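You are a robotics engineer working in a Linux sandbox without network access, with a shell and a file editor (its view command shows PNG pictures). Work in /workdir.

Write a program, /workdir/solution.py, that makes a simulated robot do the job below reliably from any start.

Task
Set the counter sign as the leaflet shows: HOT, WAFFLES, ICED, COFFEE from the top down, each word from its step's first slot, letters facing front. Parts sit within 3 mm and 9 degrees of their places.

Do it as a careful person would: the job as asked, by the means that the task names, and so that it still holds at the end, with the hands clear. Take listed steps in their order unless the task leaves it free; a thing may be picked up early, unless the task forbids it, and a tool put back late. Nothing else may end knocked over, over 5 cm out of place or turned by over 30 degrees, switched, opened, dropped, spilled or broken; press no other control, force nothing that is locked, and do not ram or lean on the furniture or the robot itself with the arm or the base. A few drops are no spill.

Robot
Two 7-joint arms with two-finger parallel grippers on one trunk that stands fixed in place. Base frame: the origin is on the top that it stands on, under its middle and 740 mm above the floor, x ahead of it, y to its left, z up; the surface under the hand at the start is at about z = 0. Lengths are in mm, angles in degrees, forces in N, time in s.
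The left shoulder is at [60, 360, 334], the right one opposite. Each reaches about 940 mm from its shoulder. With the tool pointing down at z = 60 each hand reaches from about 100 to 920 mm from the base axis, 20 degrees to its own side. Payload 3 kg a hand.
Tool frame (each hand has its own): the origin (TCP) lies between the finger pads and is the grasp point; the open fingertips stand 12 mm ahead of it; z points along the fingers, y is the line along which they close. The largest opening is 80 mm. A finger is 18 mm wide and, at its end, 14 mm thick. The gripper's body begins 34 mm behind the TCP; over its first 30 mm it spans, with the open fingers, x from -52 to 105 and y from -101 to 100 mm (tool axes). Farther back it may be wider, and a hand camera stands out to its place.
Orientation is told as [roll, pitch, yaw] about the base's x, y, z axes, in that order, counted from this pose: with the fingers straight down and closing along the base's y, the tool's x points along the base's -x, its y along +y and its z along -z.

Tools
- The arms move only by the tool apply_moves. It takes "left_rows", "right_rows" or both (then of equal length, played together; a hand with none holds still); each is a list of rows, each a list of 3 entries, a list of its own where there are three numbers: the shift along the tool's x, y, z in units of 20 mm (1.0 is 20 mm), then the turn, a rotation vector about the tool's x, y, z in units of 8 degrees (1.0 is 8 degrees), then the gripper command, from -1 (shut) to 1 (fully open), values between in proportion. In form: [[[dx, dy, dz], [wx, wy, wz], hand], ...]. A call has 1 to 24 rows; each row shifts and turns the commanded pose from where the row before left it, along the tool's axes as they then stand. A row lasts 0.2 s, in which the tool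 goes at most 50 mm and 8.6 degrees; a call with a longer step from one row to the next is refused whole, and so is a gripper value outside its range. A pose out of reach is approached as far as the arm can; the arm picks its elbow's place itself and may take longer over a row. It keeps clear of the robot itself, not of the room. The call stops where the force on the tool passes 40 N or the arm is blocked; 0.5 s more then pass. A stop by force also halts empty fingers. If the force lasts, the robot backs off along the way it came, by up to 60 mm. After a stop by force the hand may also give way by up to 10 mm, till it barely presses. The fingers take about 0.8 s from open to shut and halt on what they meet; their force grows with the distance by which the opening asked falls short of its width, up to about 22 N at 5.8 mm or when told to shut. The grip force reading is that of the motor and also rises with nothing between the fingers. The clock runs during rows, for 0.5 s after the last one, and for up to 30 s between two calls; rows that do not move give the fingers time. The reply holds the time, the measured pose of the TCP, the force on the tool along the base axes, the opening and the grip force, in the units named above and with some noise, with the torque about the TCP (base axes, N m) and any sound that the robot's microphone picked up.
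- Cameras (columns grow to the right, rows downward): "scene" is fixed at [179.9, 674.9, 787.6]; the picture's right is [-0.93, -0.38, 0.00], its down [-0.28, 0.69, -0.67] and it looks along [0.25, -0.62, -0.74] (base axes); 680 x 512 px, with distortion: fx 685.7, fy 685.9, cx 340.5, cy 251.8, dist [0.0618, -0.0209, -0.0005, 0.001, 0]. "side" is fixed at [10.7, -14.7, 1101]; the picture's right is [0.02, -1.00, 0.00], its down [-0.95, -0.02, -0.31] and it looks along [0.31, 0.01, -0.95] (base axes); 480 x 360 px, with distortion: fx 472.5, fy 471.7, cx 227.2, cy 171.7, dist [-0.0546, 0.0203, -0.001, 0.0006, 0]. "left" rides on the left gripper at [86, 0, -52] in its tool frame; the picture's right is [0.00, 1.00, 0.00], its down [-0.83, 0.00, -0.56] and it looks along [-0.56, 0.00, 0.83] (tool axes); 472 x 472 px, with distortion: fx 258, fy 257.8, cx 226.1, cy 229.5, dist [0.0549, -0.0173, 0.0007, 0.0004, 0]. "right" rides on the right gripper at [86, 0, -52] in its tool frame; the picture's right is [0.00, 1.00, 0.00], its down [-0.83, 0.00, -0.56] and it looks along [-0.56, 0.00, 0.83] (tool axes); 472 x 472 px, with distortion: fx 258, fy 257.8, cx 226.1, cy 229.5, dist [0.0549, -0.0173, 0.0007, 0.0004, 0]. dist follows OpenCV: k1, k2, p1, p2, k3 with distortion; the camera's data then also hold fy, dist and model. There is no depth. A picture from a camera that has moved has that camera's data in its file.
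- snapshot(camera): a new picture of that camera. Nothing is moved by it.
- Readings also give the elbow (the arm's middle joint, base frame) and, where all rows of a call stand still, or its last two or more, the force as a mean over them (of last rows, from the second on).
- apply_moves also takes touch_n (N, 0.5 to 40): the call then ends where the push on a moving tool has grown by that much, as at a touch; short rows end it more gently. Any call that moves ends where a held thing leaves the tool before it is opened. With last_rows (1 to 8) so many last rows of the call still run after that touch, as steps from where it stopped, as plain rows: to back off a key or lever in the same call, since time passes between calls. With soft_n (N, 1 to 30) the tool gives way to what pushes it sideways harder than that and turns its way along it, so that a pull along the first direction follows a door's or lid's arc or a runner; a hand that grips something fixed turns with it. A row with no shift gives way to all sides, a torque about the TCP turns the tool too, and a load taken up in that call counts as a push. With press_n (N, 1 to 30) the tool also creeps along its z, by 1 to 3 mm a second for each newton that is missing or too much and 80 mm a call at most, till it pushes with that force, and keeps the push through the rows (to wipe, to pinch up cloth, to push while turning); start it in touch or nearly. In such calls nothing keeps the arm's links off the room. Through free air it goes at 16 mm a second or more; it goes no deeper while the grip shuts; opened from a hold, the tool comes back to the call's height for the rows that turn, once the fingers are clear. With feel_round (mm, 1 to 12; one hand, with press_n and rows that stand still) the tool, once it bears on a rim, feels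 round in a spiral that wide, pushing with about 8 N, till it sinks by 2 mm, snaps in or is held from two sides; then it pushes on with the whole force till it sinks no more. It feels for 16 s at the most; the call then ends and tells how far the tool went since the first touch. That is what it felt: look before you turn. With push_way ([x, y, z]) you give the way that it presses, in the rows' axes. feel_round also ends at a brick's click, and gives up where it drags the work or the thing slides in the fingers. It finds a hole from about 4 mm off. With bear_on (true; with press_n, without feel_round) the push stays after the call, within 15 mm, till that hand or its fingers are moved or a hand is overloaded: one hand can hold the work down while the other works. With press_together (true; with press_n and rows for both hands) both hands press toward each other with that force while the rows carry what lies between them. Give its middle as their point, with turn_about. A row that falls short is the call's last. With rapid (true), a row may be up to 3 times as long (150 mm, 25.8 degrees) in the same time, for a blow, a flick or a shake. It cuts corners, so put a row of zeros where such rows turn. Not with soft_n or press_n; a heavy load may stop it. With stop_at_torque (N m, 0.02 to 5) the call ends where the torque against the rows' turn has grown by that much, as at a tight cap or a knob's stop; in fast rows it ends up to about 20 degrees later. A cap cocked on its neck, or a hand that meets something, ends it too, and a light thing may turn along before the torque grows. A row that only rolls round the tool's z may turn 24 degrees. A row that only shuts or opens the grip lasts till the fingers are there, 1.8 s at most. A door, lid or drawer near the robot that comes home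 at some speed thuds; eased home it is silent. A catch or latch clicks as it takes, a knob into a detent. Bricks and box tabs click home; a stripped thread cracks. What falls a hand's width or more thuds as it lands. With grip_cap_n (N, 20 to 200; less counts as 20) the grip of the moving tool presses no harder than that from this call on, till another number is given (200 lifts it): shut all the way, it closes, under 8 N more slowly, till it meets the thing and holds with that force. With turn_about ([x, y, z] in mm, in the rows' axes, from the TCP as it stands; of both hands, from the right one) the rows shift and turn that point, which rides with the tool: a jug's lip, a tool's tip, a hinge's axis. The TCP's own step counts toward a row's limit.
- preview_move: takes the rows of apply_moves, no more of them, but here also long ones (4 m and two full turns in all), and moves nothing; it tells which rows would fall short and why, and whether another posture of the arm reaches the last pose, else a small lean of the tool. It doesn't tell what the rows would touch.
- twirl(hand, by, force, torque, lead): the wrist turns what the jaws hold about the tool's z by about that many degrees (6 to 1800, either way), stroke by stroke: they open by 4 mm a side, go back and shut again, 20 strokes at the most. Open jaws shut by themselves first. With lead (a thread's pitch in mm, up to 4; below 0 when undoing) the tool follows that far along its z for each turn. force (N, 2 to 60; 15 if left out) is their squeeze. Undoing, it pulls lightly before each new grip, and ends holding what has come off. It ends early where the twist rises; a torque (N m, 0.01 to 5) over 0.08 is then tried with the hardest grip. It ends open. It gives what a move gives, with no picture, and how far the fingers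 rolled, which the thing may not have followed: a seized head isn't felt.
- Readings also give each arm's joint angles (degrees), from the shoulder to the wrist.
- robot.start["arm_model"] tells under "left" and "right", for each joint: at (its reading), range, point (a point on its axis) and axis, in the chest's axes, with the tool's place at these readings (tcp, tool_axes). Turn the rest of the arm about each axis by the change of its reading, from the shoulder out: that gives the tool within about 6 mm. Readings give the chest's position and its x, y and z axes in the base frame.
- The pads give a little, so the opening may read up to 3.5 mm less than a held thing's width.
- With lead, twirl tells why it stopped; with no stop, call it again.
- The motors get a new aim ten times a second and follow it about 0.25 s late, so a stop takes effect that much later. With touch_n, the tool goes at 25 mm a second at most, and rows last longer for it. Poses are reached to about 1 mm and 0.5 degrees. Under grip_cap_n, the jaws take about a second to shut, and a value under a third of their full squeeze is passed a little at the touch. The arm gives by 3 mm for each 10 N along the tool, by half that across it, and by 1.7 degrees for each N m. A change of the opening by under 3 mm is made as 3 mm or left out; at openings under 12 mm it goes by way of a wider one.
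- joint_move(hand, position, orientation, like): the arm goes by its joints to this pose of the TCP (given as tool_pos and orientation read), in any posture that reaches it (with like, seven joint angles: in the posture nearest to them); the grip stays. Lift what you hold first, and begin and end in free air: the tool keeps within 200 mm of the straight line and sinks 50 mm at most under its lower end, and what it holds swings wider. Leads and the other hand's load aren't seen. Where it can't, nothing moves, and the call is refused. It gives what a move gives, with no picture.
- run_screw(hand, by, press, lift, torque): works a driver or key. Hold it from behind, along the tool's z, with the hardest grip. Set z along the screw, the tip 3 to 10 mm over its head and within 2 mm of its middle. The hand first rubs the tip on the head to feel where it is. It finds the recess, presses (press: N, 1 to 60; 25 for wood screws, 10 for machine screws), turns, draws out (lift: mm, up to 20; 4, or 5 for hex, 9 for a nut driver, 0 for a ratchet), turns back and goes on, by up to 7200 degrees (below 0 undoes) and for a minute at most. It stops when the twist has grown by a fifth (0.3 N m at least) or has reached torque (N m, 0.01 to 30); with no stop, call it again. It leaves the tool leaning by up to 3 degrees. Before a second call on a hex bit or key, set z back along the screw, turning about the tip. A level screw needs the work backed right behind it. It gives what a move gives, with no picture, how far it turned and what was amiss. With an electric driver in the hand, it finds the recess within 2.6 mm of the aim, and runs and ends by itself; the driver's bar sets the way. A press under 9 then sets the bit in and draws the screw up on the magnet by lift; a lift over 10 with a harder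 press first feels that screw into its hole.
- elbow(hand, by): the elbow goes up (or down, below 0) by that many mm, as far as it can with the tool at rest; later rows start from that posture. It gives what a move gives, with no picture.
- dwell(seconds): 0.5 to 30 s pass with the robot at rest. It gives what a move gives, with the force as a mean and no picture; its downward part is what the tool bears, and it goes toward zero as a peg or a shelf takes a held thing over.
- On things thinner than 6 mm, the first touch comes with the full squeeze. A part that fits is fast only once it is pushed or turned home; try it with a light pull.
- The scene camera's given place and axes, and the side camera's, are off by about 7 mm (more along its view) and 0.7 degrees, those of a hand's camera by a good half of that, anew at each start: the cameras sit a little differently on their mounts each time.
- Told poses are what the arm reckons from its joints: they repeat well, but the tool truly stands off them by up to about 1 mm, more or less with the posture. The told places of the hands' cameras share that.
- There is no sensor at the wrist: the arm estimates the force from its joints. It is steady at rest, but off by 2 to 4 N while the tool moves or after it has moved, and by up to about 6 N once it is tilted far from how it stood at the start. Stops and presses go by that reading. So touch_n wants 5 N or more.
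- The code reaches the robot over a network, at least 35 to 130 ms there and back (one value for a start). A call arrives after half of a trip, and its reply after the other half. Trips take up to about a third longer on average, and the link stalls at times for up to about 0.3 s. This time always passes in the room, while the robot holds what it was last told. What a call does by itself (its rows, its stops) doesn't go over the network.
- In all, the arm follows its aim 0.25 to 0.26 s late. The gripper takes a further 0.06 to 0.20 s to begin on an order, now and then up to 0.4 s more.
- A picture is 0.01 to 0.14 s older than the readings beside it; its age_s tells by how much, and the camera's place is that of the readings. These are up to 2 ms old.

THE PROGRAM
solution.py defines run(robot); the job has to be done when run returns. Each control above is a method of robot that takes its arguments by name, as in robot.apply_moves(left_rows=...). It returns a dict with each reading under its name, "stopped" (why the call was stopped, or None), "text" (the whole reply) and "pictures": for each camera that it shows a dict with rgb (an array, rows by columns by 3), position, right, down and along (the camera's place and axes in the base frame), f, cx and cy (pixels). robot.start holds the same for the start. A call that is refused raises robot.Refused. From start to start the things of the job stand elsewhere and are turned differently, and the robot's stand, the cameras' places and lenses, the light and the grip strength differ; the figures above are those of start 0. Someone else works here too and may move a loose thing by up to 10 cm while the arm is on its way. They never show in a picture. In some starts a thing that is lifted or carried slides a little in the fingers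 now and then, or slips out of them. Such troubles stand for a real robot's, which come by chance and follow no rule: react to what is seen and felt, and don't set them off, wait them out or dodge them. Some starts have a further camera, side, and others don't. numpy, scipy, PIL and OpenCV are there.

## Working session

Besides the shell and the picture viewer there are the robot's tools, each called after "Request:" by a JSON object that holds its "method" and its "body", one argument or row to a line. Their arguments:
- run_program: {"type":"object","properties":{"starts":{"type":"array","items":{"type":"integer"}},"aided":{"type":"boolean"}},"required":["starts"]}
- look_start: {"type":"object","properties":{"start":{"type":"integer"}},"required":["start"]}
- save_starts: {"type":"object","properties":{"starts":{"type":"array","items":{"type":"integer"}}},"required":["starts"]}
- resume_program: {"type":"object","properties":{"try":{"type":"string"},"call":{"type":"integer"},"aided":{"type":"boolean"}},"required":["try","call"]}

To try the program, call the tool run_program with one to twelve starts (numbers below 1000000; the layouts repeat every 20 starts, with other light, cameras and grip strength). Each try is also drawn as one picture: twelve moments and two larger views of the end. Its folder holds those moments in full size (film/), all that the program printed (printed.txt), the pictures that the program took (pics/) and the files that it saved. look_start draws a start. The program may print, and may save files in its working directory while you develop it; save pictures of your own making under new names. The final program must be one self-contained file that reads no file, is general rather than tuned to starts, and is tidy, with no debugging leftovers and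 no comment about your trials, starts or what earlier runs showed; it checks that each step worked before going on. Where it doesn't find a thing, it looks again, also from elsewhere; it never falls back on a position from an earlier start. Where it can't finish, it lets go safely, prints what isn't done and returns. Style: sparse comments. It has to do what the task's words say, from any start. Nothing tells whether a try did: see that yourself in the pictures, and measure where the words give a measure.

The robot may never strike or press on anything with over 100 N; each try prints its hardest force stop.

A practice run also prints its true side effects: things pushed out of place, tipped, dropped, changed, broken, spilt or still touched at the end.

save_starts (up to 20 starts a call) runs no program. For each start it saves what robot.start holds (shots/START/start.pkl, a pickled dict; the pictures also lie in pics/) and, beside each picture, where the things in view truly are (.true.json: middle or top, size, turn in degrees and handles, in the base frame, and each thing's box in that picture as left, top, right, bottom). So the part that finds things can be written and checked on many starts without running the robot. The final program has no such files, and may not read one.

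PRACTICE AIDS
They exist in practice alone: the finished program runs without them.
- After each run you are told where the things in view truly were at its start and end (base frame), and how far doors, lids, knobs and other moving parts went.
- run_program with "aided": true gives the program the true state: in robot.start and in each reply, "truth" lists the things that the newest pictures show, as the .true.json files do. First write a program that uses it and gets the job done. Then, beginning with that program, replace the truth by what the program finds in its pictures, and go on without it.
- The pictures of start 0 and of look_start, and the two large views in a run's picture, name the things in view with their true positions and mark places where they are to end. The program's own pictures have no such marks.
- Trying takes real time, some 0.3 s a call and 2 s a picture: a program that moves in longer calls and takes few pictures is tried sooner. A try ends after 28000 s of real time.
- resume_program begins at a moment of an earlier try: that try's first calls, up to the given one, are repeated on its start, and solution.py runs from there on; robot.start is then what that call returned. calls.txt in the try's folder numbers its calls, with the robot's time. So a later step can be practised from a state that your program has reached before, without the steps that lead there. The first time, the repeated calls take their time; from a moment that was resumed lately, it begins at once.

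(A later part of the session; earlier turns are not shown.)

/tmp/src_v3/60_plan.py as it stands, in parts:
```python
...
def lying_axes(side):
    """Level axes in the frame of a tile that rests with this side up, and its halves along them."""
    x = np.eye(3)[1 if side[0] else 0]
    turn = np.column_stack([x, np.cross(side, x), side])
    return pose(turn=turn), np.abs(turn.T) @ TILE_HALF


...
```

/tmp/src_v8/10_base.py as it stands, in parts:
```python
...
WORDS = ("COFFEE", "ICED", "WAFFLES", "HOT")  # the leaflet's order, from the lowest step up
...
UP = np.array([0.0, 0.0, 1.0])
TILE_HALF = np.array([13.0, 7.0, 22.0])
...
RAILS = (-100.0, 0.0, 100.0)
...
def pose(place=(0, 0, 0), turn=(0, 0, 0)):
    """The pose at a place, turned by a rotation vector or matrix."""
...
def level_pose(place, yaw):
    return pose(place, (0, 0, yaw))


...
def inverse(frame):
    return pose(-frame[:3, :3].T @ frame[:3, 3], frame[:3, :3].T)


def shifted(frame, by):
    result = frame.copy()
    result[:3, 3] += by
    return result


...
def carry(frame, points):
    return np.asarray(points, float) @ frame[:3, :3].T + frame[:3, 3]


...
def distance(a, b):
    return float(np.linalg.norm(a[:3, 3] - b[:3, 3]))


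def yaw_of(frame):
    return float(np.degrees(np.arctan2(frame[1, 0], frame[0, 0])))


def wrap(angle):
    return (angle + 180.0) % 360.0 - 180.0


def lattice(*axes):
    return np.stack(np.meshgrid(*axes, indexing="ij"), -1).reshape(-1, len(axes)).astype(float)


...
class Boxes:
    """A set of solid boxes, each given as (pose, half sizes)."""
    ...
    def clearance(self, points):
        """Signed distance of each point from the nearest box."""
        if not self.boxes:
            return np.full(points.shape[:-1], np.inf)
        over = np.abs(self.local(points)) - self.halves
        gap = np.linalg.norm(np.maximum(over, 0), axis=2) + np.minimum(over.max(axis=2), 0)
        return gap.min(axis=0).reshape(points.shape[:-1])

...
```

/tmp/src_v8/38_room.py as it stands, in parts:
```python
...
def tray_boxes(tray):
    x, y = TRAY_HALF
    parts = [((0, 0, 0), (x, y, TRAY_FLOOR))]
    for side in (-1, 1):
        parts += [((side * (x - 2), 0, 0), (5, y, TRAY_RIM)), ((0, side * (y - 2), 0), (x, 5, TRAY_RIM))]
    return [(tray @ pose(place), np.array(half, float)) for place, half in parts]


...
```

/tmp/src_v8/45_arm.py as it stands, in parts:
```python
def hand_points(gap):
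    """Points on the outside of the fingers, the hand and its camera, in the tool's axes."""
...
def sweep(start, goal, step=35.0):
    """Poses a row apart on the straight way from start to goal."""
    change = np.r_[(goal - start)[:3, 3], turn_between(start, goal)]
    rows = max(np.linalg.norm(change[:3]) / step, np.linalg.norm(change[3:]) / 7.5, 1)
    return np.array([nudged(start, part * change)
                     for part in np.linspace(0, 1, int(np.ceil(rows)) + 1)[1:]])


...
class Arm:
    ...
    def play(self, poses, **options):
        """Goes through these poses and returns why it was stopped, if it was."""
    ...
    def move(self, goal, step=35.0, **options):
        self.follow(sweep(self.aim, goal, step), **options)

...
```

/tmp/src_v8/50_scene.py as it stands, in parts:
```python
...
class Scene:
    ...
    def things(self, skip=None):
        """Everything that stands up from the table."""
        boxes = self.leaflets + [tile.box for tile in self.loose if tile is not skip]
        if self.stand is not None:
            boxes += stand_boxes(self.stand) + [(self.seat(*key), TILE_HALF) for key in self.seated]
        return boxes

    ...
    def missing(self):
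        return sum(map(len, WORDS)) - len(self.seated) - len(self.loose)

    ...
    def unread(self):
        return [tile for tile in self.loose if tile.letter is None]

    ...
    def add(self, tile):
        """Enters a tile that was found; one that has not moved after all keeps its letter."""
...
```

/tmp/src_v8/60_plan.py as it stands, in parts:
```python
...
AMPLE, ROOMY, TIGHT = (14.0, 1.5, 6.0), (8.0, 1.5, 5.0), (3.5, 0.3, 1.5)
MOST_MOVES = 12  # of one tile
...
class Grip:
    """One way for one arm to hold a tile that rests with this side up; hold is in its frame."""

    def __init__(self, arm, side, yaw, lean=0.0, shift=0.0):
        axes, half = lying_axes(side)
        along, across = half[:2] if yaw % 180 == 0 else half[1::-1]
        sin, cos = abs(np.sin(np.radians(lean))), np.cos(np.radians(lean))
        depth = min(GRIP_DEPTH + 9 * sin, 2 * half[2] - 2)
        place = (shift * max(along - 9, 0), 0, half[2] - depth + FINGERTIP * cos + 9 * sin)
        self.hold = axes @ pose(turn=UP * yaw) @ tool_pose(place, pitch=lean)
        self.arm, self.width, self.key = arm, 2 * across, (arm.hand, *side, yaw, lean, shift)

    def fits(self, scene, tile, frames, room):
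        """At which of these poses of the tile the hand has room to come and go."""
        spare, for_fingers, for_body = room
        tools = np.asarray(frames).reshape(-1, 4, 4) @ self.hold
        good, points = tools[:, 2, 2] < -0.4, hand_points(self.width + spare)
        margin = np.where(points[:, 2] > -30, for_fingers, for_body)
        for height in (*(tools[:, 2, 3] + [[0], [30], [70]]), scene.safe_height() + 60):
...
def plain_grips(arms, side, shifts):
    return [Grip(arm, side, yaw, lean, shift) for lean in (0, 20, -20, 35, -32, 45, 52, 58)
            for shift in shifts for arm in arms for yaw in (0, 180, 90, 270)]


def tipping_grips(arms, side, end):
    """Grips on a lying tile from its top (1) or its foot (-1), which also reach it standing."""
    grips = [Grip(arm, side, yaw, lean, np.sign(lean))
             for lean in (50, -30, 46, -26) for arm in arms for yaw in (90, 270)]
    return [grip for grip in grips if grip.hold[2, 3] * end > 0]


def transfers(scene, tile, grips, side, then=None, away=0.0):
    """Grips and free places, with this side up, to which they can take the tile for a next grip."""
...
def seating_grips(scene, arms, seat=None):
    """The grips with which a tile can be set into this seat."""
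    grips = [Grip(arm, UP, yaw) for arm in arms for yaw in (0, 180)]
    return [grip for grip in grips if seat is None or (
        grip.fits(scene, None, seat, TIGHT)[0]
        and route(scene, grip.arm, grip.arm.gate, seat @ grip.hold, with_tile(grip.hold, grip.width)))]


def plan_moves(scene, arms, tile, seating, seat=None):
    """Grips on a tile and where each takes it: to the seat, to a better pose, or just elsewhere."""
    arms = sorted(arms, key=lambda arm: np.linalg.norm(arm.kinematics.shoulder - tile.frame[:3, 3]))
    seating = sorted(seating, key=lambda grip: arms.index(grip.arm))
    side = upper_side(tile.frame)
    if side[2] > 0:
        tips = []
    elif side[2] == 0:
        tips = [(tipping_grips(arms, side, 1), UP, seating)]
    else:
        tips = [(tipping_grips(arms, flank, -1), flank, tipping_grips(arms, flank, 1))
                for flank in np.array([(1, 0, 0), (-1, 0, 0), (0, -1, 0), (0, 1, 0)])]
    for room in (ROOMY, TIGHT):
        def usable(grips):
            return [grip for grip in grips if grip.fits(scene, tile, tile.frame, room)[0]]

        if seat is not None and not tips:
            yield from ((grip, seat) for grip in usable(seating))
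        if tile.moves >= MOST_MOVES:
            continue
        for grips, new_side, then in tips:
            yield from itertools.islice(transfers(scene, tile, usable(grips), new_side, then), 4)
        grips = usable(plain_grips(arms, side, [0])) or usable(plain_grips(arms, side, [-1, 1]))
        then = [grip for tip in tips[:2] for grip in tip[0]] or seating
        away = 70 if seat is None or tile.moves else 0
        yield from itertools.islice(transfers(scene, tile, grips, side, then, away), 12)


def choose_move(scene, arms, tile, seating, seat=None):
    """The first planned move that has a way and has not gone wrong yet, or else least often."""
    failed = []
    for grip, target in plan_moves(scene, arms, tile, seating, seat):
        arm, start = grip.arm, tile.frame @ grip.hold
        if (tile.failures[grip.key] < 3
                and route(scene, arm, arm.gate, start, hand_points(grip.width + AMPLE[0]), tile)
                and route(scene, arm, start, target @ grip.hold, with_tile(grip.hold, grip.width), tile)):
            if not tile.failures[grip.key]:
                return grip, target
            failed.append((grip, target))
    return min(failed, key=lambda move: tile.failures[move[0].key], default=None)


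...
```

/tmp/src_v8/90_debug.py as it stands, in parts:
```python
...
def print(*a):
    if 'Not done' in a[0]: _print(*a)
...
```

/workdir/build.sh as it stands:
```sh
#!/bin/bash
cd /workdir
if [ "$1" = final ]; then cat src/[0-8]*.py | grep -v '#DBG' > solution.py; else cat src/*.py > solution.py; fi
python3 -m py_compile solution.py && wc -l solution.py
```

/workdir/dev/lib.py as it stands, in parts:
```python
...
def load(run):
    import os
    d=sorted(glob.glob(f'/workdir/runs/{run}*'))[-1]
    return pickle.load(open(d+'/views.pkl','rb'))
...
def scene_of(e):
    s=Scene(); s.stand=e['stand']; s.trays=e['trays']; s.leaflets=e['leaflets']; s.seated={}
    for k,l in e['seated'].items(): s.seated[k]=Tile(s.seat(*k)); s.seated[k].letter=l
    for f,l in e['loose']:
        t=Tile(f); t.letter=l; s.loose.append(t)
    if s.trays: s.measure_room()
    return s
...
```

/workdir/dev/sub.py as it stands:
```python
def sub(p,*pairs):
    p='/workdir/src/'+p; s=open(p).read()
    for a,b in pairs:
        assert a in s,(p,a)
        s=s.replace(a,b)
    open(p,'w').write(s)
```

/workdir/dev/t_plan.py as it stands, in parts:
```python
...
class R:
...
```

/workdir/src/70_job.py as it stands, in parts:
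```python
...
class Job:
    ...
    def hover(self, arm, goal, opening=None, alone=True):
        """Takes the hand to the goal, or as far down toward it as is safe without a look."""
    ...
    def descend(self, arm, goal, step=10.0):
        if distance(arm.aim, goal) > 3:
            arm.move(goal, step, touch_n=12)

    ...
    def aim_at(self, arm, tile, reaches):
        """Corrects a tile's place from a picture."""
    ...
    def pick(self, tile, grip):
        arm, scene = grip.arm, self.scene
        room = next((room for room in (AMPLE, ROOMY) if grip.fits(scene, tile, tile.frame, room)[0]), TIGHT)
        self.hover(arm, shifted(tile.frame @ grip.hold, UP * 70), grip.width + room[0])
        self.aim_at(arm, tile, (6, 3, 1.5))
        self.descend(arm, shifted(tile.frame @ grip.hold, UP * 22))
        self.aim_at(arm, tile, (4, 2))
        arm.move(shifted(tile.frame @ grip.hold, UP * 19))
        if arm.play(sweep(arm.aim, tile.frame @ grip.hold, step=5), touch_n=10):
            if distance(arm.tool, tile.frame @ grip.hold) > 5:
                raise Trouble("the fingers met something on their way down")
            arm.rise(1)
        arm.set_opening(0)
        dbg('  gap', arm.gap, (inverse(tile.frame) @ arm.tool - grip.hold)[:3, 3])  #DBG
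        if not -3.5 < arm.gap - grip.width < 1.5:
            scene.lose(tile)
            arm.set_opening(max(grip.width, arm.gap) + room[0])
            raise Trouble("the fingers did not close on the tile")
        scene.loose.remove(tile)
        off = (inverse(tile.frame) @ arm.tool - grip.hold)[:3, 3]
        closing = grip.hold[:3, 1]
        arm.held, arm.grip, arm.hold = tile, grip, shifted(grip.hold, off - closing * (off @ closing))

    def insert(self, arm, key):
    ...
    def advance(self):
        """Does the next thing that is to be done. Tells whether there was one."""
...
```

```bash
cd /workdir/dev; cat > t_stats.py <<'E'
from t_plan import *
out={}
for d in sorted(glob.glob('/workdir/runs/0[23][790]_start1[0-2][0-9]')):
    n=int(d.split('start')[1])
    L=pickle.load(open(d+'/views.pkl','rb'))
    e=next(e for e in L if len(e['loose'])==20 and all(l for f,l in e['loose']))
    out[n]={k:e[k] for k in ('stand','trays','leaflets','seated','loose')}
    if n>=120: continue
    s=scene_of(e); row=[]
    for t in s.loose:
        h=min(s.trays,key=lambda h:distance(s.trays[h],t.frame)); q=inverse(s.trays[h])@t.frame
        onrail=min(abs(q[0,3]-r) for r in RAILS)<4
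        if not onrail or min(abs(q[1,3]-y) for y in (-90,-60,-30,0,30,60,90))>5 or abs(wrap(yaw_of(q)+90))>6: row.append('%s(%d,%d,%d)'%(h[0],q[0,3],q[1,3],wrap(yaw_of(q)+90)))
    lf=carry(s.leaflets[0][0],(0,-165,27))
    print(n,'stand',s.stand[:2,3].round(),round(yaw_of(s.stand)),[(t[:2,3].round(),round(yaw_of(t))) for t in s.trays.values()],'leaf-tray %.0f'%(lf[0]-s.trays['right'][0,3]),' '.join(row))
pickle.dump(out,open('scenes.pkl','wb'))
E
python3 t_stats.py | sed 's/array//g'
```

```text
100 stand [313. -39.] -87 [(([356., 242.]), -3), (([ 368., -314.]), 0)] leaf-tray 170 l(41,-11,111) l(-40,-16,-32) r(-56,53,-139) r(-26,15,-90)
101 stand [369.  62.] -90 [(([361., 361.]), 6), (([ 352., -233.]), 2)] leaf-tray 183 l(-49,-24,169) l(-61,37,67) r(36,-22,-17) r(35,43,69)
102 stand [358. -37.] -93 [(([368., 257.]), 0), (([ 368., -314.]), 0)] leaf-tray 154 l(-53,-44,-101) l(49,39,178) r(68,-16,-166) r(71,25,179) r(-46,49,99) r(-27,-20,54)
103 stand [366. -43.] -89 [(([380., 251.]), 0), (([ 346., -320.]), -2)] leaf-tray 174 l(-49,-30,43) l(35,28,-42) r(55,17,-107) r(31,-47,-155)
104 stand [343.  67.] 7 [(([377., 348.]), 3), (([ 363., -218.]), 2)] leaf-tray 174 l(-44,-42,55) l(-60,26,-41) r(-34,35,-82) r(39,60,60)
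105 stand [320. -86.] -92 [(([383., 189.]), 2), (([ 368., -365.]), 0)] leaf-tray 159 l(-54,11,-134) l(-47,-57,174) r(56,32,-82) r(-32,41,136) r(60,-7,-8)
106 stand [328. -42.] -88 [(([345., 242.]), 2), (([ 365., -317.]), 0)] leaf-tray 153 l(-60,22,12) l(38,-25,-21) r(66,6,-93) r(-37,48,172) r(56,-42,168)
107 stand [318. -38.] -90 [(([345., 259.]), 7), (([ 312., -315.]), 2)] leaf-tray 174 l(24,-11,172) l(-47,-20,-40) r(-41,21,74) r(-34,-51,-58)
108 stand [362.  11.] -90 [(([389., 293.]), -4), (([ 357., -273.]), -4)] leaf-tray 172 l(34,-33,-98) l(-44,50,154) r(36,28,-14) r(-43,33,-2)
109 stand [350. -41.] -89 [(([368., 236.]), 0), (([ 355., -338.]), -2)] leaf-tray 170 l(-44,9,-147) l(61,-20,-163) r(130,46,0) r(26,39,-28) r(73,15,57) r(-59,-18,89)
110 stand [373. -38.] -89 [(([365., 236.]), 0), (([ 368., -314.]), 0)] leaf-tray 154 l(-50,20,144) l(56,-42,119) r(62,8,-104) r(-45,-24,91)
111 stand [369. -38.] -90 [(([374., 263.]), 0), (([ 371., -314.]), 0)] leaf-tray 155 l(52,6,108) r(59,-18,84) r(-51,7,179) r(39,37,20)
112 stand [390.  57.] -88 [(([372., 346.]), -2), (([ 347., -215.]), 0)] leaf-tray 173 l(36,-52,-115) l(-53,-24,-26) r(33,-25,-137) r(-35,24,13)
113 stand [401. -37.] -94 [(([345., 266.]), 3), (([ 333., -322.]), -3)] leaf-tray 185 l(53,26,0) l(-25,25,148) r(55,56,-138) r(41,-31,-124)
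114 stand [289. -35.] -89 [(([328., 240.]), -2), (([ 317., -314.]), 0)] leaf-tray 160 l(45,-13,-115) l(-33,-25,-107) r(-51,-42,-83) r(-45,24,95) r(61,-50,-139)
115 stand [377. -40.] -89 [(([367., 264.]), 4), (([ 354., -314.]), 2)] leaf-tray 176 l(59,-21,32) l(-54,-42,177) r(75,18,21) r(-30,-28,107) r(127,1,-162)
116 stand [302. -36.] -90 [(([287., 245.]), 0), (([ 317., -314.]), 0)] leaf-tray 156 l(36,-40,31) l(48,26,117) r(-49,39,-89) r(63,19,-147)
117 stand [330. -33.] -90 [(([365., 236.]), 0), (([ 368., -314.]), 0)] leaf-tray 158 l(62,52,-63) l(-52,16,-64) r(100,-19,0) r(-37,-6,-143) r(61,63,-169) r(41,-34,-49)
118 stand [301. -43.] -91 [(([371., 242.]), 0), (([ 368., -314.]), 0)] leaf-tray 153 l(-21,15,-172) l(44,-59,58) r(54,22,-164) r(47,58,-77)
119 stand [367.  62.] -90 [(([362., 335.]), 0), (([ 368., -212.]), 0)] leaf-tray 161 l(-42,-22,117) l(61,52,-164) r(-44,-57,-144) r(62,-29,80) r(-37,53,-167)
```

```bash
cd /workdir/dev; cat > t_sim.py <<'E'
from t_plan import *
import os
SC=pickle.load(open('scenes.pkl','rb'))
START=pickle.load(open('/workdir/shots/17/start.pkl','rb'))
def make(seed):
    rng=np.random.default_rng(seed); n=100+seed%30; s=scene_of(SC[n])
    f,h=s.leaflets[0]; s.leaflets=[(shifted(f,(rng.uniform(-4,3),rng.uniform(-15,15),0)),h)]
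    letters=rng.permutation(list(''.join(WORDS)))
    for t,l in zip(s.loose,letters): t.letter=str(l)
    foot=lattice((-1,-.5,0,.5,1),(-1,0,1),[0])*TILE_HALF
    for k in rng.permutation(20)[:rng.integers(2,6)]:
        t=s.loose[k]; tray=min(s.trays.values(),key=lambda q:distance(q,t.frame))
        for _ in range(500):
            if rng.random()<.3: f=tray@level_pose((rng.choice(RAILS),rng.uniform(-100,100),26),-90)
            else:
                f=tray@level_pose((rng.uniform(-135,135),rng.uniform(-118,118),26),rng.uniform(-180,180))
                rails=Boxes([(tray@pose((x,0,26)),np.array([11,112,30])) for x in RAILS]+[(shifted(b,UP*20),hh) for b,hh in tray_boxes(tray)[1:]])
                if rails.clearance(carry(f,foot)).min()<1: continue
            if distance(f,t.frame)<100 and Boxes(s.things(t)).clearance(carry(f,foot)).min()>8: t.frame=f; break
    return s
class Sim(Job):
    def __init__(s,scene):
        Job.__init__(s,R(START)); s.scene=scene; s.log=[]; s.order=[]
    def proofread(s,step): s.proved.add(step)
    def push_stand(s,step): return False
    def carry_out(s,tile,grip,target,key=None):
        tile.moves+=1; s.log.append((tile.letter,tile.frame[:2,3].round(),grip.key,key))
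        if key: s.scene.loose.remove(tile); s.scene.seated[key]=tile; s.order.append(key[0])
        else: tile.frame=target
def sim(seed):
    j=Sim(make(seed)); t0=time.time()
    for _ in range(120):
        if not j.advance(): break
    s=j.scene; left=[]
    for t in s.loose:
        h=min(s.trays,key=lambda h:distance(s.trays[h],t.frame)); q=inverse(s.trays[h])@t.frame
        left.append('%s%s(%d,%d,%d)'%(t.letter,h[0],q[0,3],q[1,3],wrap(yaw_of(q)+90)))
    print(seed,'lay',seed%30%20,'moves',len(j.log),'cant',sum(len(l[2])>7 and l[2][7]!=0 for l in j.log),'ORDER' if j.order!=sorted(j.order) else '','STUCK' if left else 'ok',*left,'%.0fs'%(time.time()-t0),flush=True)
    return j
if __name__=='__main__':
    for seed in eval(sys.argv[1]): sim(seed)
E
export OMP_NUM_THREADS=1 OPENBLAS_NUM_THREADS=1
(timeout 560 python3 t_sim.py 'range(0,120,2)' > sim_a.txt 2>&1 &); timeout 560 python3 t_sim.py 'range(1,120,2)' > sim_b.txt 2>&1; sleep 5; cat sim_a.txt sim_b.txt | wc -l; grep -hv ' ok ' sim_a.txt sim_b.txt; grep -h ORDER sim_?.txt; head -5 sim_a.txt
```

```text
82
18 lay 18 moves 23 cant 0  STUCK Er(98,59,0) Lr(100,96,0) 75s
35 lay 5 moves 22 cant 0  STUCK Tr(98,1,0) Cr(100,38,0) 78s
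0 lay 0 moves 24 cant 0  ok 17s
2 lay 2 moves 22 cant 0  ok 9s
4 lay 4 moves 24 cant 0  ok 13s
6 lay 6 moves 27 cant 0  ok 20s
8 lay 8 moves 21 cant 0  ok 5s
```

```bash
cd /workdir/dev; cat > /tmp/ed.py <<'E'
from sub import sub
sub('60_plan.py',
('''    def __init__(self, arm, side, yaw, lean=0.0, shift=0.0):
        axes, half = lying_axes(side)''','''    def __init__(self, arm, side, yaw, lean=0.0, shift=0.0, cant=0.0):
        axes, half = lying_axes(side)'''),
('''        self.arm, self.width, self.key = arm, 2 * across, (arm.hand, *side, yaw, lean, shift)

    def fits(self, scene, tile, frames, room):
        """At which of these poses of the tile the hand has room to come and go."""
        spare, for_fingers, for_body = room
        tools = np.asarray(frames).reshape(-1, 4, 4) @ self.hold
        good, points = tools[:, 2, 2] < -0.4, hand_points(self.width + spare)
''','''        self.arm, self.width, self.key = arm, 2 * across, (arm.hand, *side, yaw, lean, shift, cant)
        # A canted hand rocks the tile over its foot as the fingers close.
        foot = axes @ pose(-UP * half[2], UP * yaw)
        self.rock = foot @ pose(turn=(cant, 0, 0)) @ inverse(foot)
        self.play = 4 * half[2] * abs(np.sin(np.radians(cant)))

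    def taking(self, tile):
        """The tool's pose when the fingers close on this tile."""
        return tile.frame @ self.rock @ self.hold

    def takes(self, scene, tile, room):
        return self.fits(scene, tile, tile.frame @ self.rock, room, self.play)[0]

    def fits(self, scene, tile, frames, room, play=0.0):
        """At which of these poses of the tile the hand has room to come and go."""
        spare, for_fingers, for_body = room
        tools = np.asarray(frames).reshape(-1, 4, 4) @ self.hold
        good, points = tools[:, 2, 2] < -0.4, hand_points(self.width + spare + play)
'''),
('''def tipping_grips(arms, side, end):''','''def canted_grips(arms, side):
    return [Grip(arm, side, yaw, cant=cant) for cant in (4, -4, 8, -8)
            for arm in arms for yaw in (0, 180, 90, 270)]


def tipping_grips(arms, side, end):'''),
('''    for room in (ROOMY, TIGHT):
        def usable(grips):
            return [grip for grip in grips if grip.fits(scene, tile, tile.frame, room)[0]]

        if seat is not None and not tips:
            yield from ((grip, seat) for grip in usable(seating))
        if tile.moves >= MOST_MOVES:
            continue
        for grips, new_side, then in tips:
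            yield from itertools.islice(transfers(scene, tile, usable(grips), new_side, then), 4)
        grips = usable(plain_grips(arms, side, [0])) or usable(plain_grips(arms, side, [-1, 1]))
        then = [grip for tip in tips[:2] for grip in tip[0]] or seating
        away = 70 if seat is None or tile.moves else 0
        yield from itertools.islice(transfers(scene, tile, grips, side, then, away), 12)
''','''
    def usable(grips, room):
        return [grip for grip in grips if grip.takes(scene, tile, room)]

    def elsewhere(grips):
        then = [grip for tip in tips[:2] for grip in tip[0]] or seating
        away = 70 if seat is None or tile.moves else 0
        return itertools.islice(transfers(scene, tile, grips, side, then, away), 12)

    movable = tile.moves < MOST_MOVES
    for room in (ROOMY, TIGHT):
        if seat is not None and not tips:
            yield from ((grip, seat) for grip in usable(seating, room))
        if movable:
            for grips, new_side, then in tips:
                yield from itertools.islice(transfers(scene, tile, usable(grips, room), new_side, then), 4)
            yield from elsewhere(usable(plain_grips(arms, side, [0]), room)
                                 or usable(plain_grips(arms, side, [-1, 1]), room))
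    for room in (ROOMY, TIGHT) if movable else ():
        yield from elsewhere(usable(canted_grips(arms, side), room))
'''),
('''        arm, start = grip.arm, tile.frame @ grip.hold
''','''        arm, start = grip.arm, grip.taking(tile)
'''))
sub('70_job.py',
('''        room = next((room for room in (AMPLE, ROOMY) if grip.fits(scene, tile, tile.frame, room)[0]), TIGHT)
        self.hover(arm, shifted(tile.frame @ grip.hold, UP * 70), grip.width + room[0])
        self.aim_at(arm, tile, (6, 3, 1.5))
        self.descend(arm, shifted(tile.frame @ grip.hold, UP * 22))
        self.aim_at(arm, tile, (4, 2))
        arm.move(shifted(tile.frame @ grip.hold, UP * 19))
        if arm.play(sweep(arm.aim, tile.frame @ grip.hold, step=5), touch_n=10):
            if distance(arm.tool, tile.frame @ grip.hold) > 5:
''','''        room = next((room for room in (AMPLE, ROOMY) if grip.takes(scene, tile, room)), TIGHT)
        spare = room[0] + grip.play
        self.hover(arm, shifted(grip.taking(tile), UP * 70), grip.width + spare)
        self.aim_at(arm, tile, (6, 3, 1.5))
        self.descend(arm, shifted(grip.taking(tile), UP * 22))
        self.aim_at(arm, tile, (4, 2))
        arm.move(shifted(grip.taking(tile), UP * 19))
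        if arm.play(sweep(arm.aim, grip.taking(tile), step=5), touch_n=10):
            if distance(arm.tool, grip.taking(tile)) > 5:
'''),
('''(inverse(tile.frame) @ arm.tool - grip.hold)[:3, 3])  #DBG''','''(inverse(tile.frame @ grip.rock) @ arm.tool - grip.hold)[:3, 3])  #DBG'''),
('''max(grip.width, arm.gap) + room[0])''','''max(grip.width, arm.gap) + spare)'''),
('''        off = (inverse(tile.frame) @ arm.tool - grip.hold)[:3, 3]
''','''        off = (inverse(tile.frame @ grip.rock) @ arm.tool - grip.hold)[:3, 3]
'''))
E
python3 /tmp/ed.py; export OMP_NUM_THREADS=1 OPENBLAS_NUM_THREADS=1
python3 - <<'E'
import sys; sys.path.insert(0,'/workdir/dev')
from t_sim import *
for seed in (18,35):
    j=sim(seed); print([l for l in j.log if l[2][7]])
e=load('035_start9617'); e=next(e for e in e if len(e['loose'])==20 and all(l for f,l in e['loose']))
j=Sim(scene_of(e))
while j.advance(): pass
for l in j.log: print(l)
E
```

```text
18 lay 18 moves 23 cant 0  STUCK Er(98,59,0) Lr(100,96,0) 78sTraceback (most recent call last):
  File "/tmp/ed.py", line 1, in <module>
    from sub import sub
ModuleNotFoundError: No module named 'sub'
Traceback (most recent call last):
  File "<stdin>", line 4, in <module>
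IndexError: tuple index out of range
```

```bash
cd /workdir/dev; python3 - < /tmp/ed.py; export OMP_NUM_THREADS=1 OPENBLAS_NUM_THREADS=1
python3 - <<'E'
import sys; sys.path.insert(0,'/workdir/dev')
from t_sim import *
for seed in (18,35):
    j=sim(seed); print([l for l in j.log if l[2][7]])
e=load('035_start9617'); e=next(e for e in e if len(e['loose'])==20 and all(l for f,l in e['loose']))
j=Sim(scene_of(e))
while j.advance(): pass
for l in j.log: print(l)
E
```

```text
18 lay 18 moves 27 cant 1  ok 37s
[('L', array([ 468., -218.]), ('left', np.float64(0.0), np.float64(0.0), np.float64(1.0), 0, 0.0, 0.0, 8), None)]
35 lay 5 moves 25 cant 1  ok 22s
[('C', array([ 468., -326.]), ('right', np.float64(0.0), np.float64(0.0), np.float64(1.0), 0, 0.0, 0.0, 4), None)]
('C', array([ 368., -223.]), ('right', np.float64(0.0), np.float64(0.0), np.float64(1.0), 180, 0.0, 0.0, 0.0), (0, 0))
('O', array([ 410., -349.]), ('right', np.float64(0.0), np.float64(0.0), np.float64(1.0), 180, 0.0, 0.0, 0.0), (0, 1))
('F', array([368., 327.]), ('left', np.float64(0.0), np.float64(0.0), np.float64(1.0), 0, 0.0, 0.0, 0.0), (0, 2))
('F', array([268., 297.]), ('right', np.float64(0.0), np.float64(0.0), np.float64(1.0), 180, 0.0, 0.0, 0.0), (0, 3))
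('E', array([ 368., -403.]), ('right', np.float64(0.0), np.float64(0.0), np.float64(1.0), 180, 0.0, 0.0, 0.0), (0, 4))
('E', array([468., 237.]), ('left', np.float64(0.0), np.float64(0.0), np.float64(1.0), 0, 0.0, 0.0, 0.0), (0, 5))
('I', array([ 268., -373.]), ('left', np.float64(0.0), np.float64(0.0), np.float64(1.0), 270, 0, 0, 0.0), None)
('I', array([ 308., -364.]), ('left', np.float64(0.0), np.float64(0.0), np.float64(1.0), 0, 0.0, 0.0, 0.0), (1, 0))
('C', array([269., 177.]), ('right', np.float64(0.0), np.float64(0.0), np.float64(1.0), 180, 0.0, 0.0, 0.0), (1, 1))
('E', array([ 331., -321.]), ('left', np.float64(0.0), np.float64(0.0), np.float64(1.0), 0, 0.0, 0.0, 0.0), (1, 2))
('D', array([468., 177.]), ('left', np.float64(0.0), np.float64(0.0), np.float64(1.0), 0, 0.0, 0.0, 0.0), (1, 3))
('W', array([428., 288.]), ('left', np.float64(0.0), np.float64(0.0), np.float64(1.0), 0, 0.0, 0.0, 0.0), (2, 0))
('A', array([ 268., -253.]), ('left', np.float64(0.0), np.float64(0.0), np.float64(1.0), 0, 0.0, 0.0, 0.0), (2, 1))
('F', array([ 430., -251.]), ('left', np.float64(0.0), np.float64(0.0), np.float64(1.0), 0, 0.0, 0.0, 0.0), (2, 2))
('F', array([ 468., -373.]), ('right', np.float64(0.0), np.float64(0.0), np.float64(1.0), 0, 0.0, 0.0, 4), None)
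('F', array([ 430., -368.]), ('right', np.float64(0.0), np.float64(0.0), np.float64(1.0), 180, 0.0, 0.0, 0.0), (2, 3))
('L', array([369., 147.]), ('left', np.float64(0.0), np.float64(0.0), np.float64(1.0), 0, 0.0, 0.0, 0.0), (2, 4))
('E', array([ 469., -334.]), ('right', np.float64(0.0), np.float64(0.0), np.float64(1.0), 90, 0, 0, 0.0), None)
('E', array([ 430., -338.]), ('right', np.float64(0.0), np.float64(0.0), np.float64(1.0), 180, 0.0, 0.0, 0.0), (2, 5))
('S', array([468., 298.]), ('left', np.float64(0.0), np.float64(0.0), np.float64(1.0), 0, 0.0, 0.0, 0.0), (2, 6))
('H', array([313., 252.]), ('right', np.float64(0.0), np.float64(0.0), np.float64(1.0), 180, 0.0, 0.0, 0.0), (3, 0))
('O', array([ 268., -313.]), ('left', np.float64(0.0), np.float64(0.0), np.float64(1.0), 0, 0.0, 0.0, 0.0), (3, 1))
('T', array([268., 237.]), ('right', np.float64(0.0), np.float64(0.0), np.float64(1.0), 180, 0.0, 0.0, 0.0), (3, 2))
```

```bash
cd /workdir; cat exp/e26.py | head -40; cat > exp/e28.py <<'E'

_adv = Job.advance
_todo = [4, -4, 8, -8, 8, 4, -8, 8]
def _advance(self):
    scene = self.scene
    if not scene.unread() and not scene.lost and not scene.missing() and _todo and not any(a.held for a in self.arms):
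        cant = _todo.pop(0)
        for tile in sorted(scene.loose, key=lambda t: (t.moves, abs(wrap(yaw_of(t.frame) + 90)) > 5 if len(_todo) > 2 else abs(wrap(yaw_of(t.frame) + 90)) < 5)):
            arm = self.arms[0 if tile.frame[1, 3] > scene.stand[1, 3] else 1]
            for yaw in (0, 180):
                grip = Grip(arm, UP, yaw, cant=cant)
                if grip.takes(scene, tile, ROOMY):
                    for g, rest in itertools.islice(transfers(scene, tile, [grip], UP, seating_grips(scene, self.arms), 40), 1):
                        self.carry_out(tile, g, rest)
                        return True
        return True
    return _adv(self) if _todo or scene.lost or scene.unread() else False
Job.advance = _advance
E
./build.sh
```

```text
_carry_out = Job.carry_out
_n = [0]
def carry_out(self, tile, grip, target, key=None):
    scene = self.scene
    rng = _state.setdefault('rng', np.random.default_rng(int(abs(scene.stand[0, 3]) * 100)))
    _n[0] += 1
    if _n[0] in (1, 7, 15, 22):
        a, r = rng.uniform(0, 6.28), rng.uniform(15, 100)
        scene.stand = nudged(scene.stand, np.array([r * np.cos(a), r * np.sin(a), 0, 0, 0, rng.uniform(-8, 8)]))
        dbg('INJECT stand', r, a)
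        if key: target = scene.seat(*key)
    if _n[0] in (3, 10, 12, 18, 25):
        for _ in range(100):
            a, r = rng.uniform(0, 6.28), rng.uniform(8, 100)
            frame = nudged(tile.frame, np.array([r * np.cos(a), r * np.sin(a), 0, 0, 0, rng.uniform(-25, 25)]))
            if grip.fits(scene, tile, frame, ROOMY)[0] and scene.floor(frame[:3, 3]) == TRAY_FLOOR:
                tile.frame = frame
                dbg('INJECT tile', tile.letter, r)
                break
    return _carry_out(self, tile, grip, target, key)
Job.carry_out = carry_out
2004 solution.py
```

Request:
{"method": "run_program", "body": {
  "starts": [9617]
}}

```text
start 9617: the program ran to its end; ended at 846 s after 565 calls; force stops 0; side effects: none; picture: runs/036_start9617/film.png
truly, at the start (base frame, mm): sign stand middle [330.0, -34.0, 64.0], turned -90.0 degrees; letter c tile middle [268.0, 177.0, 26.0], turned -90.0 degrees; letter o tile middle [268.0, -313.0, 26.0], turned -90.0 degrees; letter f tile middle [368.0, 327.0, 26.0], turned -90.0 degrees; letter f tile middle [268.0, 297.0, 26.0], turned -90.0 degrees; letter e tile middle [468.0, 237.0, 26.0], turned -90.0 degrees; letter e tile middle [368.0, -403.0, 26.0], turned -90.0 degrees; letter i tile middle [268.0, -373.0, 26.0], turned -90.0 degrees; letter c tile middle [368.0, -223.0, 26.0], turned -90.0 degrees; letter e tile middle [469.0, -334.0, 26.0], turned -90.0 degrees; letter d tile middle [468.0, 177.0, 26.0], turned -90.0 degrees; letter w tile middle [428.0, 288.0, 26.0], turned -153.0 degrees; letter a tile middle [268.0, -253.0, 26.0], turned -90.0 degrees; letter f tile middle [430.0, -251.0, 26.0], turned 100.0 degrees; letter f tile middle [468.0, -373.0, 26.0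], turned -90.0 degrees; letter l tile middle [368.0, 147.0, 26.0], turned -90.0 degrees
truly, at the end (base frame, mm): sign stand middle [332.0, -34.0, 64.0], turned -90.0 degrees; letter c tile middle [310.0, 29.0, 72.0], turned -90.0 degrees; letter o tile middle [402.0, 28.0, 140.0], turned -90.0 degrees; letter f tile middle [264.0, -3.0, 38.0], turned -90.0 degrees; letter f tile middle [355.0, -3.0, 106.0], turned -90.0 degrees; letter e tile middle [263.0, -96.0, 38.0], turned -90.0 degrees; letter e tile middle [263.0, -64.0, 38.0], turned -90.0 degrees; letter i tile middle [309.0, 59.0, 72.0], turned -90.0 degrees; letter c tile middle [263.0, 59.0, 38.0], turned -90.0 degrees; letter e tile middle [355.0, -96.0, 106.0], turned -90.0 degrees; letter d tile middle [309.0, -34.0, 72.0], turned -90.0 degrees; letter w tile middle [356.0, 59.0, 106.0], turned -90.0 degrees; letter a tile middle [356.0, 28.0, 106.0], turned -90.0 degrees; letter f tile middle [355.0, -34.0, 106.0], turned -90.0 degrees; letter f tile middle [263.0, -33.0, 38.0], turned -90.0 degrees; letter l tile middle [355.0, -65.0, 106.0], turned -91.0 degrees
 845.6 END seated 20 calls 564 real 390 cpu 44 sounds 0 troubles 0 feel 0
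```

```bash
cd /workdir; ./lg 036_start9617 'MOVE' 200 | awk '{print $1,$3,$4,$5,$6,$7,$8,$9,$10,$11,$12,$13,$14,$15,$16,$17}' | cut -c1-120;  cat src/*.py exp/e28.py > solution.py
```

```text
98.5 C [ 368.36 -223.23 26. ] -89 ('right', (0.0), (0.0), (1.0), 180, 0.0, 0.0, 0.0)
130.4 O [ 410.29 -348.9 26. ] -139 ('right', (0.0), (0.0), (1.0), 180, 0.0, 0.0, 0.0)
160.7 F [368.26 327.47 26. ] -90 ('left', (0.0), (0.0), (1.0), 0, 0.0, 0.0, 0.0) (0,
198.5 F [ 468.14 -372.85 26. ] -89 ('right', (0.0), (0.0), (1.0), 180, 0.0, 0.0, 0.0)
234.7 E [ 368.49 -402.93 26. ] -90 ('right', (0.0), (0.0), (1.0), 180, 0.0, 0.0, 0.0)
266.8 E [468.31 237.7 26. ] -89 ('left', (0.0), (0.0), (1.0), 0, 0.0, 0.0, 0.0) (0,
312.6 I [ 268.63 -373.11 26. ] -90 ('left', (0.0), (0.0), (1.0), 270, 0, 0, 0.0)
343.9 I [ 308.43 -364.07 26. ] -90 ('left', (0.0), (0.0), (1.0), 0, 0.0, 0.0, 0.0)
373.0 C [268.83 177.36 26. ] -90 ('right', (0.0), (0.0), (1.0), 180, 0.0, 0.0, 0.0) (1,
408.2 E [ 331.45 -321.09 26. ] 126 ('left', (0.0), (0.0), (1.0), 0, 0.0, 0.0, 0.0)
449.4 D [468.43 177.67 26. ] -90 ('left', (0.0), (0.0), (1.0), 0, 0.0, 0.0, 0.0) (1,
482.0 W [428.33 288.68 26. ] -153 ('left', (0.0), (0.0), (1.0), 0, 0.0, 0.0, 0.0) (2,
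511.5 A [ 268.41 -253.31 26. ] -90 ('left', (0.0), (0.0), (1.0), 0, 0.0, 0.0, 0.0)
538.4 F [268.37 297.18 26. ] -90 ('right', (0.0), (0.0), (1.0), 180, 0.0, 0.0, 0.0) (2,
572.5 F [ 430.23 -251.11 26. ] 101 ('left', (0.0), (0.0), (1.0), 0, 0.0, 0.0, 0.0)
612.9 L [368.83 147.6 26. ] -90 ('left', (0.0), (0.0), (1.0), 0, 0.0, 0.0, 0.0) (2,
635.6 E [ 469.36 -334.03 26. ] -89 ('right', (0.0), (0.0), (1.0), 90, 0, 0, 0.0)
667.0 E [ 429.91 -337.48 26. ] -90 ('right', (0.0), (0.0), (1.0), 180, 0.0, 0.0, 0.0)
693.4 S [468.32 297.7 26. ] -90 ('left', (0.0), (0.0), (1.0), 0, 0.0, 0.0, 0.0) (2,
729.7 H [313.52 252.35 26. ] -154 ('right', (0.0), (0.0), (1.0), 180, 0.0, 0.0, 0.0) (3,
763.5 O [ 268.47 -313.28 26. ] -90 ('left', (0.0), (0.0), (1.0), 0, 0.0, 0.0, 0.0)
801.0 T [268.57 237.26 26. ] -90 ('right', (0.0), (0.0), (1.0), 180, 0.0, 0.0, 0.0) (3,
```

Request:
{"method": "run_program", "body": {
  "starts": [17,5],
  "aided": true
}}

```text
start 17: the program ran to its end; ended at 357 s after 216 calls; force stops 0; side effects: none; picture: runs/037_start17/film.png
truly, at the start (base frame, mm): sign stand middle [330.0, -33.0, 64.0], turned -90.0 degrees; letter c tile middle [268.0, 177.0, 26.0], turned -90.0 degrees; letter o tile middle [268.0, -313.0, 26.0], turned -90.0 degrees; letter f tile middle [367.0, 327.0, 26.0], turned -90.0 degrees; letter f tile middle [267.0, 297.0, 26.0], turned -90.0 degrees; letter e tile middle [468.0, 237.0, 26.0], turned -90.0 degrees; letter e tile middle [368.0, -403.0, 26.0], turned -90.0 degrees; letter i tile middle [268.0, -373.0, 26.0], turned -90.0 degrees; letter c tile middle [368.0, -223.0, 26.0], turned -90.0 degrees; letter e tile middle [469.0, -334.0, 26.0], turned -90.0 degrees; letter d tile middle [468.0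, 177.0, 26.0], turned -90.0 degrees; letter w tile middle [428.0, 289.0, 26.0], turned -153.0 degrees; letter a tile middle [268.0, -253.0, 26.0], turned -90.0 degrees; letter f tile middle [430.0, -251.0, 26.0], turned 101.0 degrees; letter f tile middle [468.0, -373.0, 26.0], turned -90.0 degrees; letter l tile middle [368.0, 147.0, 26.0], turned -90.0 degrees
truly, at the end (base frame, mm): sign stand middle [330.0, -33.0, 64.0], turned -90.0 degrees; letter c tile middle [268.0, 177.0, 26.0], turned -90.0 degrees; letter o tile middle [268.0, -313.0, 26.0], turned -90.0 degrees; letter f tile middle [416.0, 336.0, 26.0], turned -90.0 degrees; letter f tile middle [267.0, 297.0, 26.0], turned -90.0 degrees; letter e tile middle [425.0, 235.0, 26.0], turned -90.0 degrees; letter e tile middle [368.0, -403.0, 26.0], turned -90.0 degrees; letter i tile middle [268.0, -373.0, 26.0], turned -90.0 degrees; letter c tile middle [368.0, -223.0, 26.0], turned -90.0 degrees; letter e tile middle [469.0, -334.0, 26.0], turned -90.0 degrees; letter d tile middle [315.0, 160.0, 26.0], turned -90.0 degrees; letter w tile middle [418.0, -214.0, 26.0], turned 135.0 degrees; letter a tile middle [268.0, -253.0, 26.0], turned -90.0 degrees; letter f tile middle [429.0, -289.0, 26.0], turned -90.0 degrees; letter f tile middle [429.0, -389.0, 26.0], turned -90.0 degrees; letter l tile middle [415.0, 160.0, 26.0], turned -90.0 degrees
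Not done: COFFEE lacks C, O, F, F, E, E.
Not done: ICED lacks I, C, E, D.
Not done: WAFFLES lacks W, A, F, F, L, E, S.
Not done: HOT lacks H, O, T.
 356.7 END seated 0 calls 216 real 157 cpu 17 sounds 0 troubles 0 feel 0

start 5: the program ran to its end; ended at 318 s after 197 calls; force stops 0; side effects: none; picture: runs/037_start5/film.png
truly, at the start (base frame, mm): sign stand middle [321.0, -86.0, 64.0], turned -92.0 degrees; letter c tile middle [286.0, 127.0, 26.0], turned -88.0 degrees; letter o tile middle [268.0, -363.0, 26.0], turned -90.0 degrees; letter f tile middle [381.0, 280.0, 26.0], turned -88.0 degrees; letter f tile middle [282.0, 246.0, 26.0], turned -88.0 degrees; letter e tile middle [484.0, 193.0, 26.0], turned -88.0 degrees; letter e tile middle [368.0, -453.0, 26.0], turned -90.0 degrees; letter i tile middle [268.0, -423.0, 26.0], turned -90.0 degrees; letter c tile middle [368.0, -273.0, 26.0], turned -90.0 degrees; letter e tile middle [468.0, -363.0, 26.0], turned -90.0 degrees; letter d tile middle [486.0, 133.0, 26.0], turned -88.0 degrees; letter w tile middle [337.0, 129.0, 26.0], turned 86.0 degrees; letter a tile middle [268.0, -303.0, 26.0], turned -90.0 degrees; letter f tile middle [429.0, -372.0, 26.0], turned -99.0 degrees; letter f tile middle [468.0, -423.0, 26.0], turned -90.0 degrees; letter l tile middle [387.0, 100.0, 26.0], turned -88.0 degrees
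truly, at the end (base frame, mm): sign stand middle [321.0, -86.0, 64.0], turned -92.0 degrees; letter c tile middle [286.0, 127.0, 26.0], turned -88.0 degrees; letter o tile middle [268.0, -363.0, 26.0], turned -90.0 degrees; letter f tile middle [429.0, 270.0, 26.0], turned -92.0 degrees; letter f tile middle [282.0, 246.0, 26.0], turned -88.0 degrees; letter e tile middle [448.0, 165.0, 26.0], turned -92.0 degrees; letter e tile middle [368.0, -453.0, 26.0], turned -90.0 degrees; letter i tile middle [268.0, -423.0, 26.0], turned -90.0 degrees; letter c tile middle [368.0, -273.0, 26.0], turned -90.0 degrees; letter e tile middle [468.0, -363.0, 26.0], turned -90.0 degrees; letter d tile middle [340.0, 90.0, 26.0], turned -93.0 degrees; letter w tile middle [326.0, 163.0, 26.0], turned -48.0 degrees; letter a tile middle [268.0, -303.0, 26.0], turned -90.0 degrees; letter f tile middle [428.0, -415.0, 26.0], turned -92.0 degrees; letter f tile middle [468.0, -423.0, 26.0], turned -90.0 degrees; letter l tile middle [430.0, 90.0, 26.0], turned -93.0 degrees
Not done: COFFEE lacks C, O, F, F, E, E.
Not done: ICED lacks I, C, E, D.
Not done: WAFFLES lacks W, A, F, F, L, E, S.
Not done: HOT lacks H, O, T.
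 317.9 END seated 0 calls 197 real 145 cpu 18 sounds 0 troubles 0 feel 0
```

```bash
cd /workdir; for r in 037_start17 037_start5; do ./lg $r 'MOVE|  gap|in hand|put |STOP|LOST|SOUND|TROUBLE' 150; done
```

```text
  86.1 MOVE E [467.44 237.86  26.  ] -89 ('left', (0.0), (0.0), (1.0), 0, 0.0, 0.0, 4) [425. 236.  26.]
 106.8   gap 13.7 [-0.16 -0.26 -0.01]
 109.8   in hand [0.68 0.32 0.24] [0.63 0.62 0.2 ] 11 1.00 13.7
 117.5   put [ 0.46 -0.5   0.15] [-0.8, 0.7, 0.5]
 119.7 MOVE F [367.64 327.52  26.  ] -90 ('left', (0.0), (0.0), (1.0), 0, 0.0, 0.0, -4) [415. 336.  26.]
 132.7   gap 13.7 [-0.13 -0.39 -0.23]
 136.0   in hand [-0.2   0.27  0.55] [0.79 0.51 0.07] 11 1.00 13.7
 143.7   put [ 1.28  0.37 -0.12] [-1.0, 1.6, 3.4]
 145.9 MOVE L [368.04 147.63  26.  ] -90 ('left', (0.0), (0.0), (1.0), 0, 0.0, 0.0, 8) [415. 161.  26.]
 158.4   gap 13.7 [-0.19 -0.12  0.2 ]
 161.6   in hand [0.33 0.06 0.42] [-0.21  0.53  0.06] 10 0.91 13.7
 169.4   put [ 0.18 -0.22  0.12] [-0.1, 0.9, 3.1]
 171.8 MOVE D [467.51 177.94  26.  ] -89 ('left', (0.0), (0.0), (1.0), 0, 0.0, 0.0, -8) [315. 161.  26.]
 183.6   gap 13.9 [-0.39 -0.3  -0.3 ]
 187.3   in hand [ 0.2  -0.05  0.61] [-0.88  0.92 -0.3 ] 11 1.00 13.7
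 195.0   put [ 0.22 -0.13 -0.08] [-0.3, -0.2, 1.9]
 197.1 MOVE F [ 468.18 -372.41   26.  ] -89 ('right', (0.0), (0.0), (1.0), 0, 0.0, 0.0, 8) [ 428. -389.   26.]
 214.9   gap 13.7 [-0.01  0.4  -0.06]
 218.1   in hand [0.16 0.04 0.16] [ 0.97  0.41 -0.37] 10 0.77 13.7
 225.8   put [ 0.32 -0.42  0.72] [1.3, -0.3, -0.4]
 228.0 MOVE W [427.67 288.65  26.  ] -153 ('left', (0.0), (0.0), (1.0), 0, 0.0, 0.0, 4) [ 418. -214.   26.]
 247.3   gap 13.9 [ 0.2  -0.22  0.22]
 254.6   in hand [ 0.57 -0.08  0.09] [-0.43  0.29 -0.08] 11 1.00 13.7
 263.1   put [-0.22  0.15  0.16] [0.2, 1.8, -1.1]
 265.2 MOVE F [ 430.15 -250.5    26.  ] 101 ('right', (0.0), (0.0), (1.0), 0, 0.0, 0.0, -8) [ 428. -289.   26.]
 288.3   gap 13.7 [ 0.24 -0.47  0.34]
 296.4   in hand [-0.17  0.43  0.71] [ 0.36 -0.71  0.06] 11 0.85 13.7
 304.1   put [ 0.86 -0.26  0.17] [1.3, -0.8, 2.7]
 306.2 MOVE O [ 410.26 -348.42   26.  ] -139 ('right', (0.0), (0.0), (1.0), 0, 0.0, 0.0, 8) [310. 202.  26.]
 327.3   gap 13.9 [-0.29  0.28  0.64]
 335.2   in hand [0.32 0.77 0.1 ] [ 1.95  0.49 -0.24] 13 1.00 13.7
 342.9   put [0.62 0.08 0.27] [0.7, -0.5, 0.7]
  86.7 MOVE F [381.27 280.42  26.  ] -88 ('left', (0.0), (0.0), (1.0), 0, 0.0, 0.0, 4) [430. 271.  26.]
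 103.9   gap 13.8 [-0.3   0.45  0.17]
 107.2   in hand [0.71 0.34 0.27] [-0.07  0.55  0.57] 11 1.00 13.8
 114.8   put [-0.02 -0.71  0.59] [0.6, -1.2, 1.5]
 117.0 MOVE S [482.06 253.75  26.  ] -88 ('left', (0.0), (0.0), (1.0), 0, 0.0, 0.0, -4) [444.98 215.46  26.  ]
 128.3   gap 13.8 [ 0.12 -0.49  0.3 ]
 131.2   in hand [ 0.9   0.95 -0.02] [2.64 0.58 0.42] 11 1.00 13.8
 138.9   put [ 0.25 -0.6   0.69] [1.0, -1.2, 1.9]
 141.0 MOVE L [387.04 100.54  26.  ] -88 ('left', (0.0), (0.0), (1.0), 0, 0.0, 0.0, 8) [430.  91.  26.]
 153.1   gap 13.8 [-0.74 -0.02  0.08]
 156.4   in hand [0.13 0.09 0.68] [-0.31  0.93 -0.14] 11 1.00 13.8
 164.2   put [ 0.55 -0.51  0.59] [0.6, -1.9, 2.6]
 166.7 MOVE E [483.86 193.7   26.  ] -87 ('left', (0.0), (0.0), (1.0), 0, 0.0, 0.0, -8) [446.29 165.48  26.  ]
 178.6   gap 13.8 [ 0.07  0.15 -0.63]
 181.9   in hand [ 0.16  0.05 -2.37] [ 0.45  0.46 -1.55] 9 0.82 13.8
 189.7   STOP rows stopped in row 5 (left hand): the force on the tool changed by as much as was asked; the commanded p
 189.7   put [0.34 0.   0.75] [1.5, 0.1, 0.1]
 191.8 MOVE D [485.76 133.72  26.  ] -88 ('left', (0.0), (0.0), (1.0), 0, 0.0, 0.0, 8) [340.  91.  26.]
 203.4   gap 13.8 [ 0.22  0.16 -0.29]
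 206.8   in hand [0.46 0.2  0.67] [-0.29  0.67 -0.38] 10 0.91 13.8
 214.5   put [ 0.1  -0.19  0.55] [1.3, -0.1, 2.1]
 216.6 MOVE H [328.02 198.78  26.  ] 137 ('left', (0.0), (0.0), (1.0), 180, 0.0, 0.0, 4) [ 318. -265.   26.]
 228.8   gap 13.8 [0.53 0.5  0.36]
 237.8   in hand [0.03 0.27 0.71] [-0.5  -0.55  0.17] 11 1.00 13.8
 245.6   put [ 0.18 -0.7   0.64] [1.2, -0.2, 1.7]
 247.7 MOVE W [337.05 130.06  26.  ] 86 ('left', (0.0), (0.0), (1.0), 180, 0.0, 0.0, -8) [326.33 162.34  26.  ]
 262.6   gap 13.8 [ 0.02 -0.16 -0.11]
 269.3   in hand [-0.44  0.48  0.55] [ 0.15 -0.85 -0.67] 10 0.91 13.8
 277.0   put [0.76 0.61 0.55] [1.1, -1.7, 2.5]
 279.1 MOVE F [ 428.97 -372.33   26.  ] -98 ('right', (0.0), (0.0), (1.0), 0, 0.0, 0.0, 8) [ 428. -415.   26.]
 299.6   gap 13.8 [-0.49 -0.02  0.06]
 303.1   in hand [0.2  0.17 0.47] [0.1  0.49 0.35] 13 0.87 13.8
 311.1   STOP rows stopped in row 5 (right hand): the force on the tool changed by as much as was asked; the commanded 
 311.1   put [ 0.29 -0.2   0.69] [-1.0, -0.9, 0.7]
```

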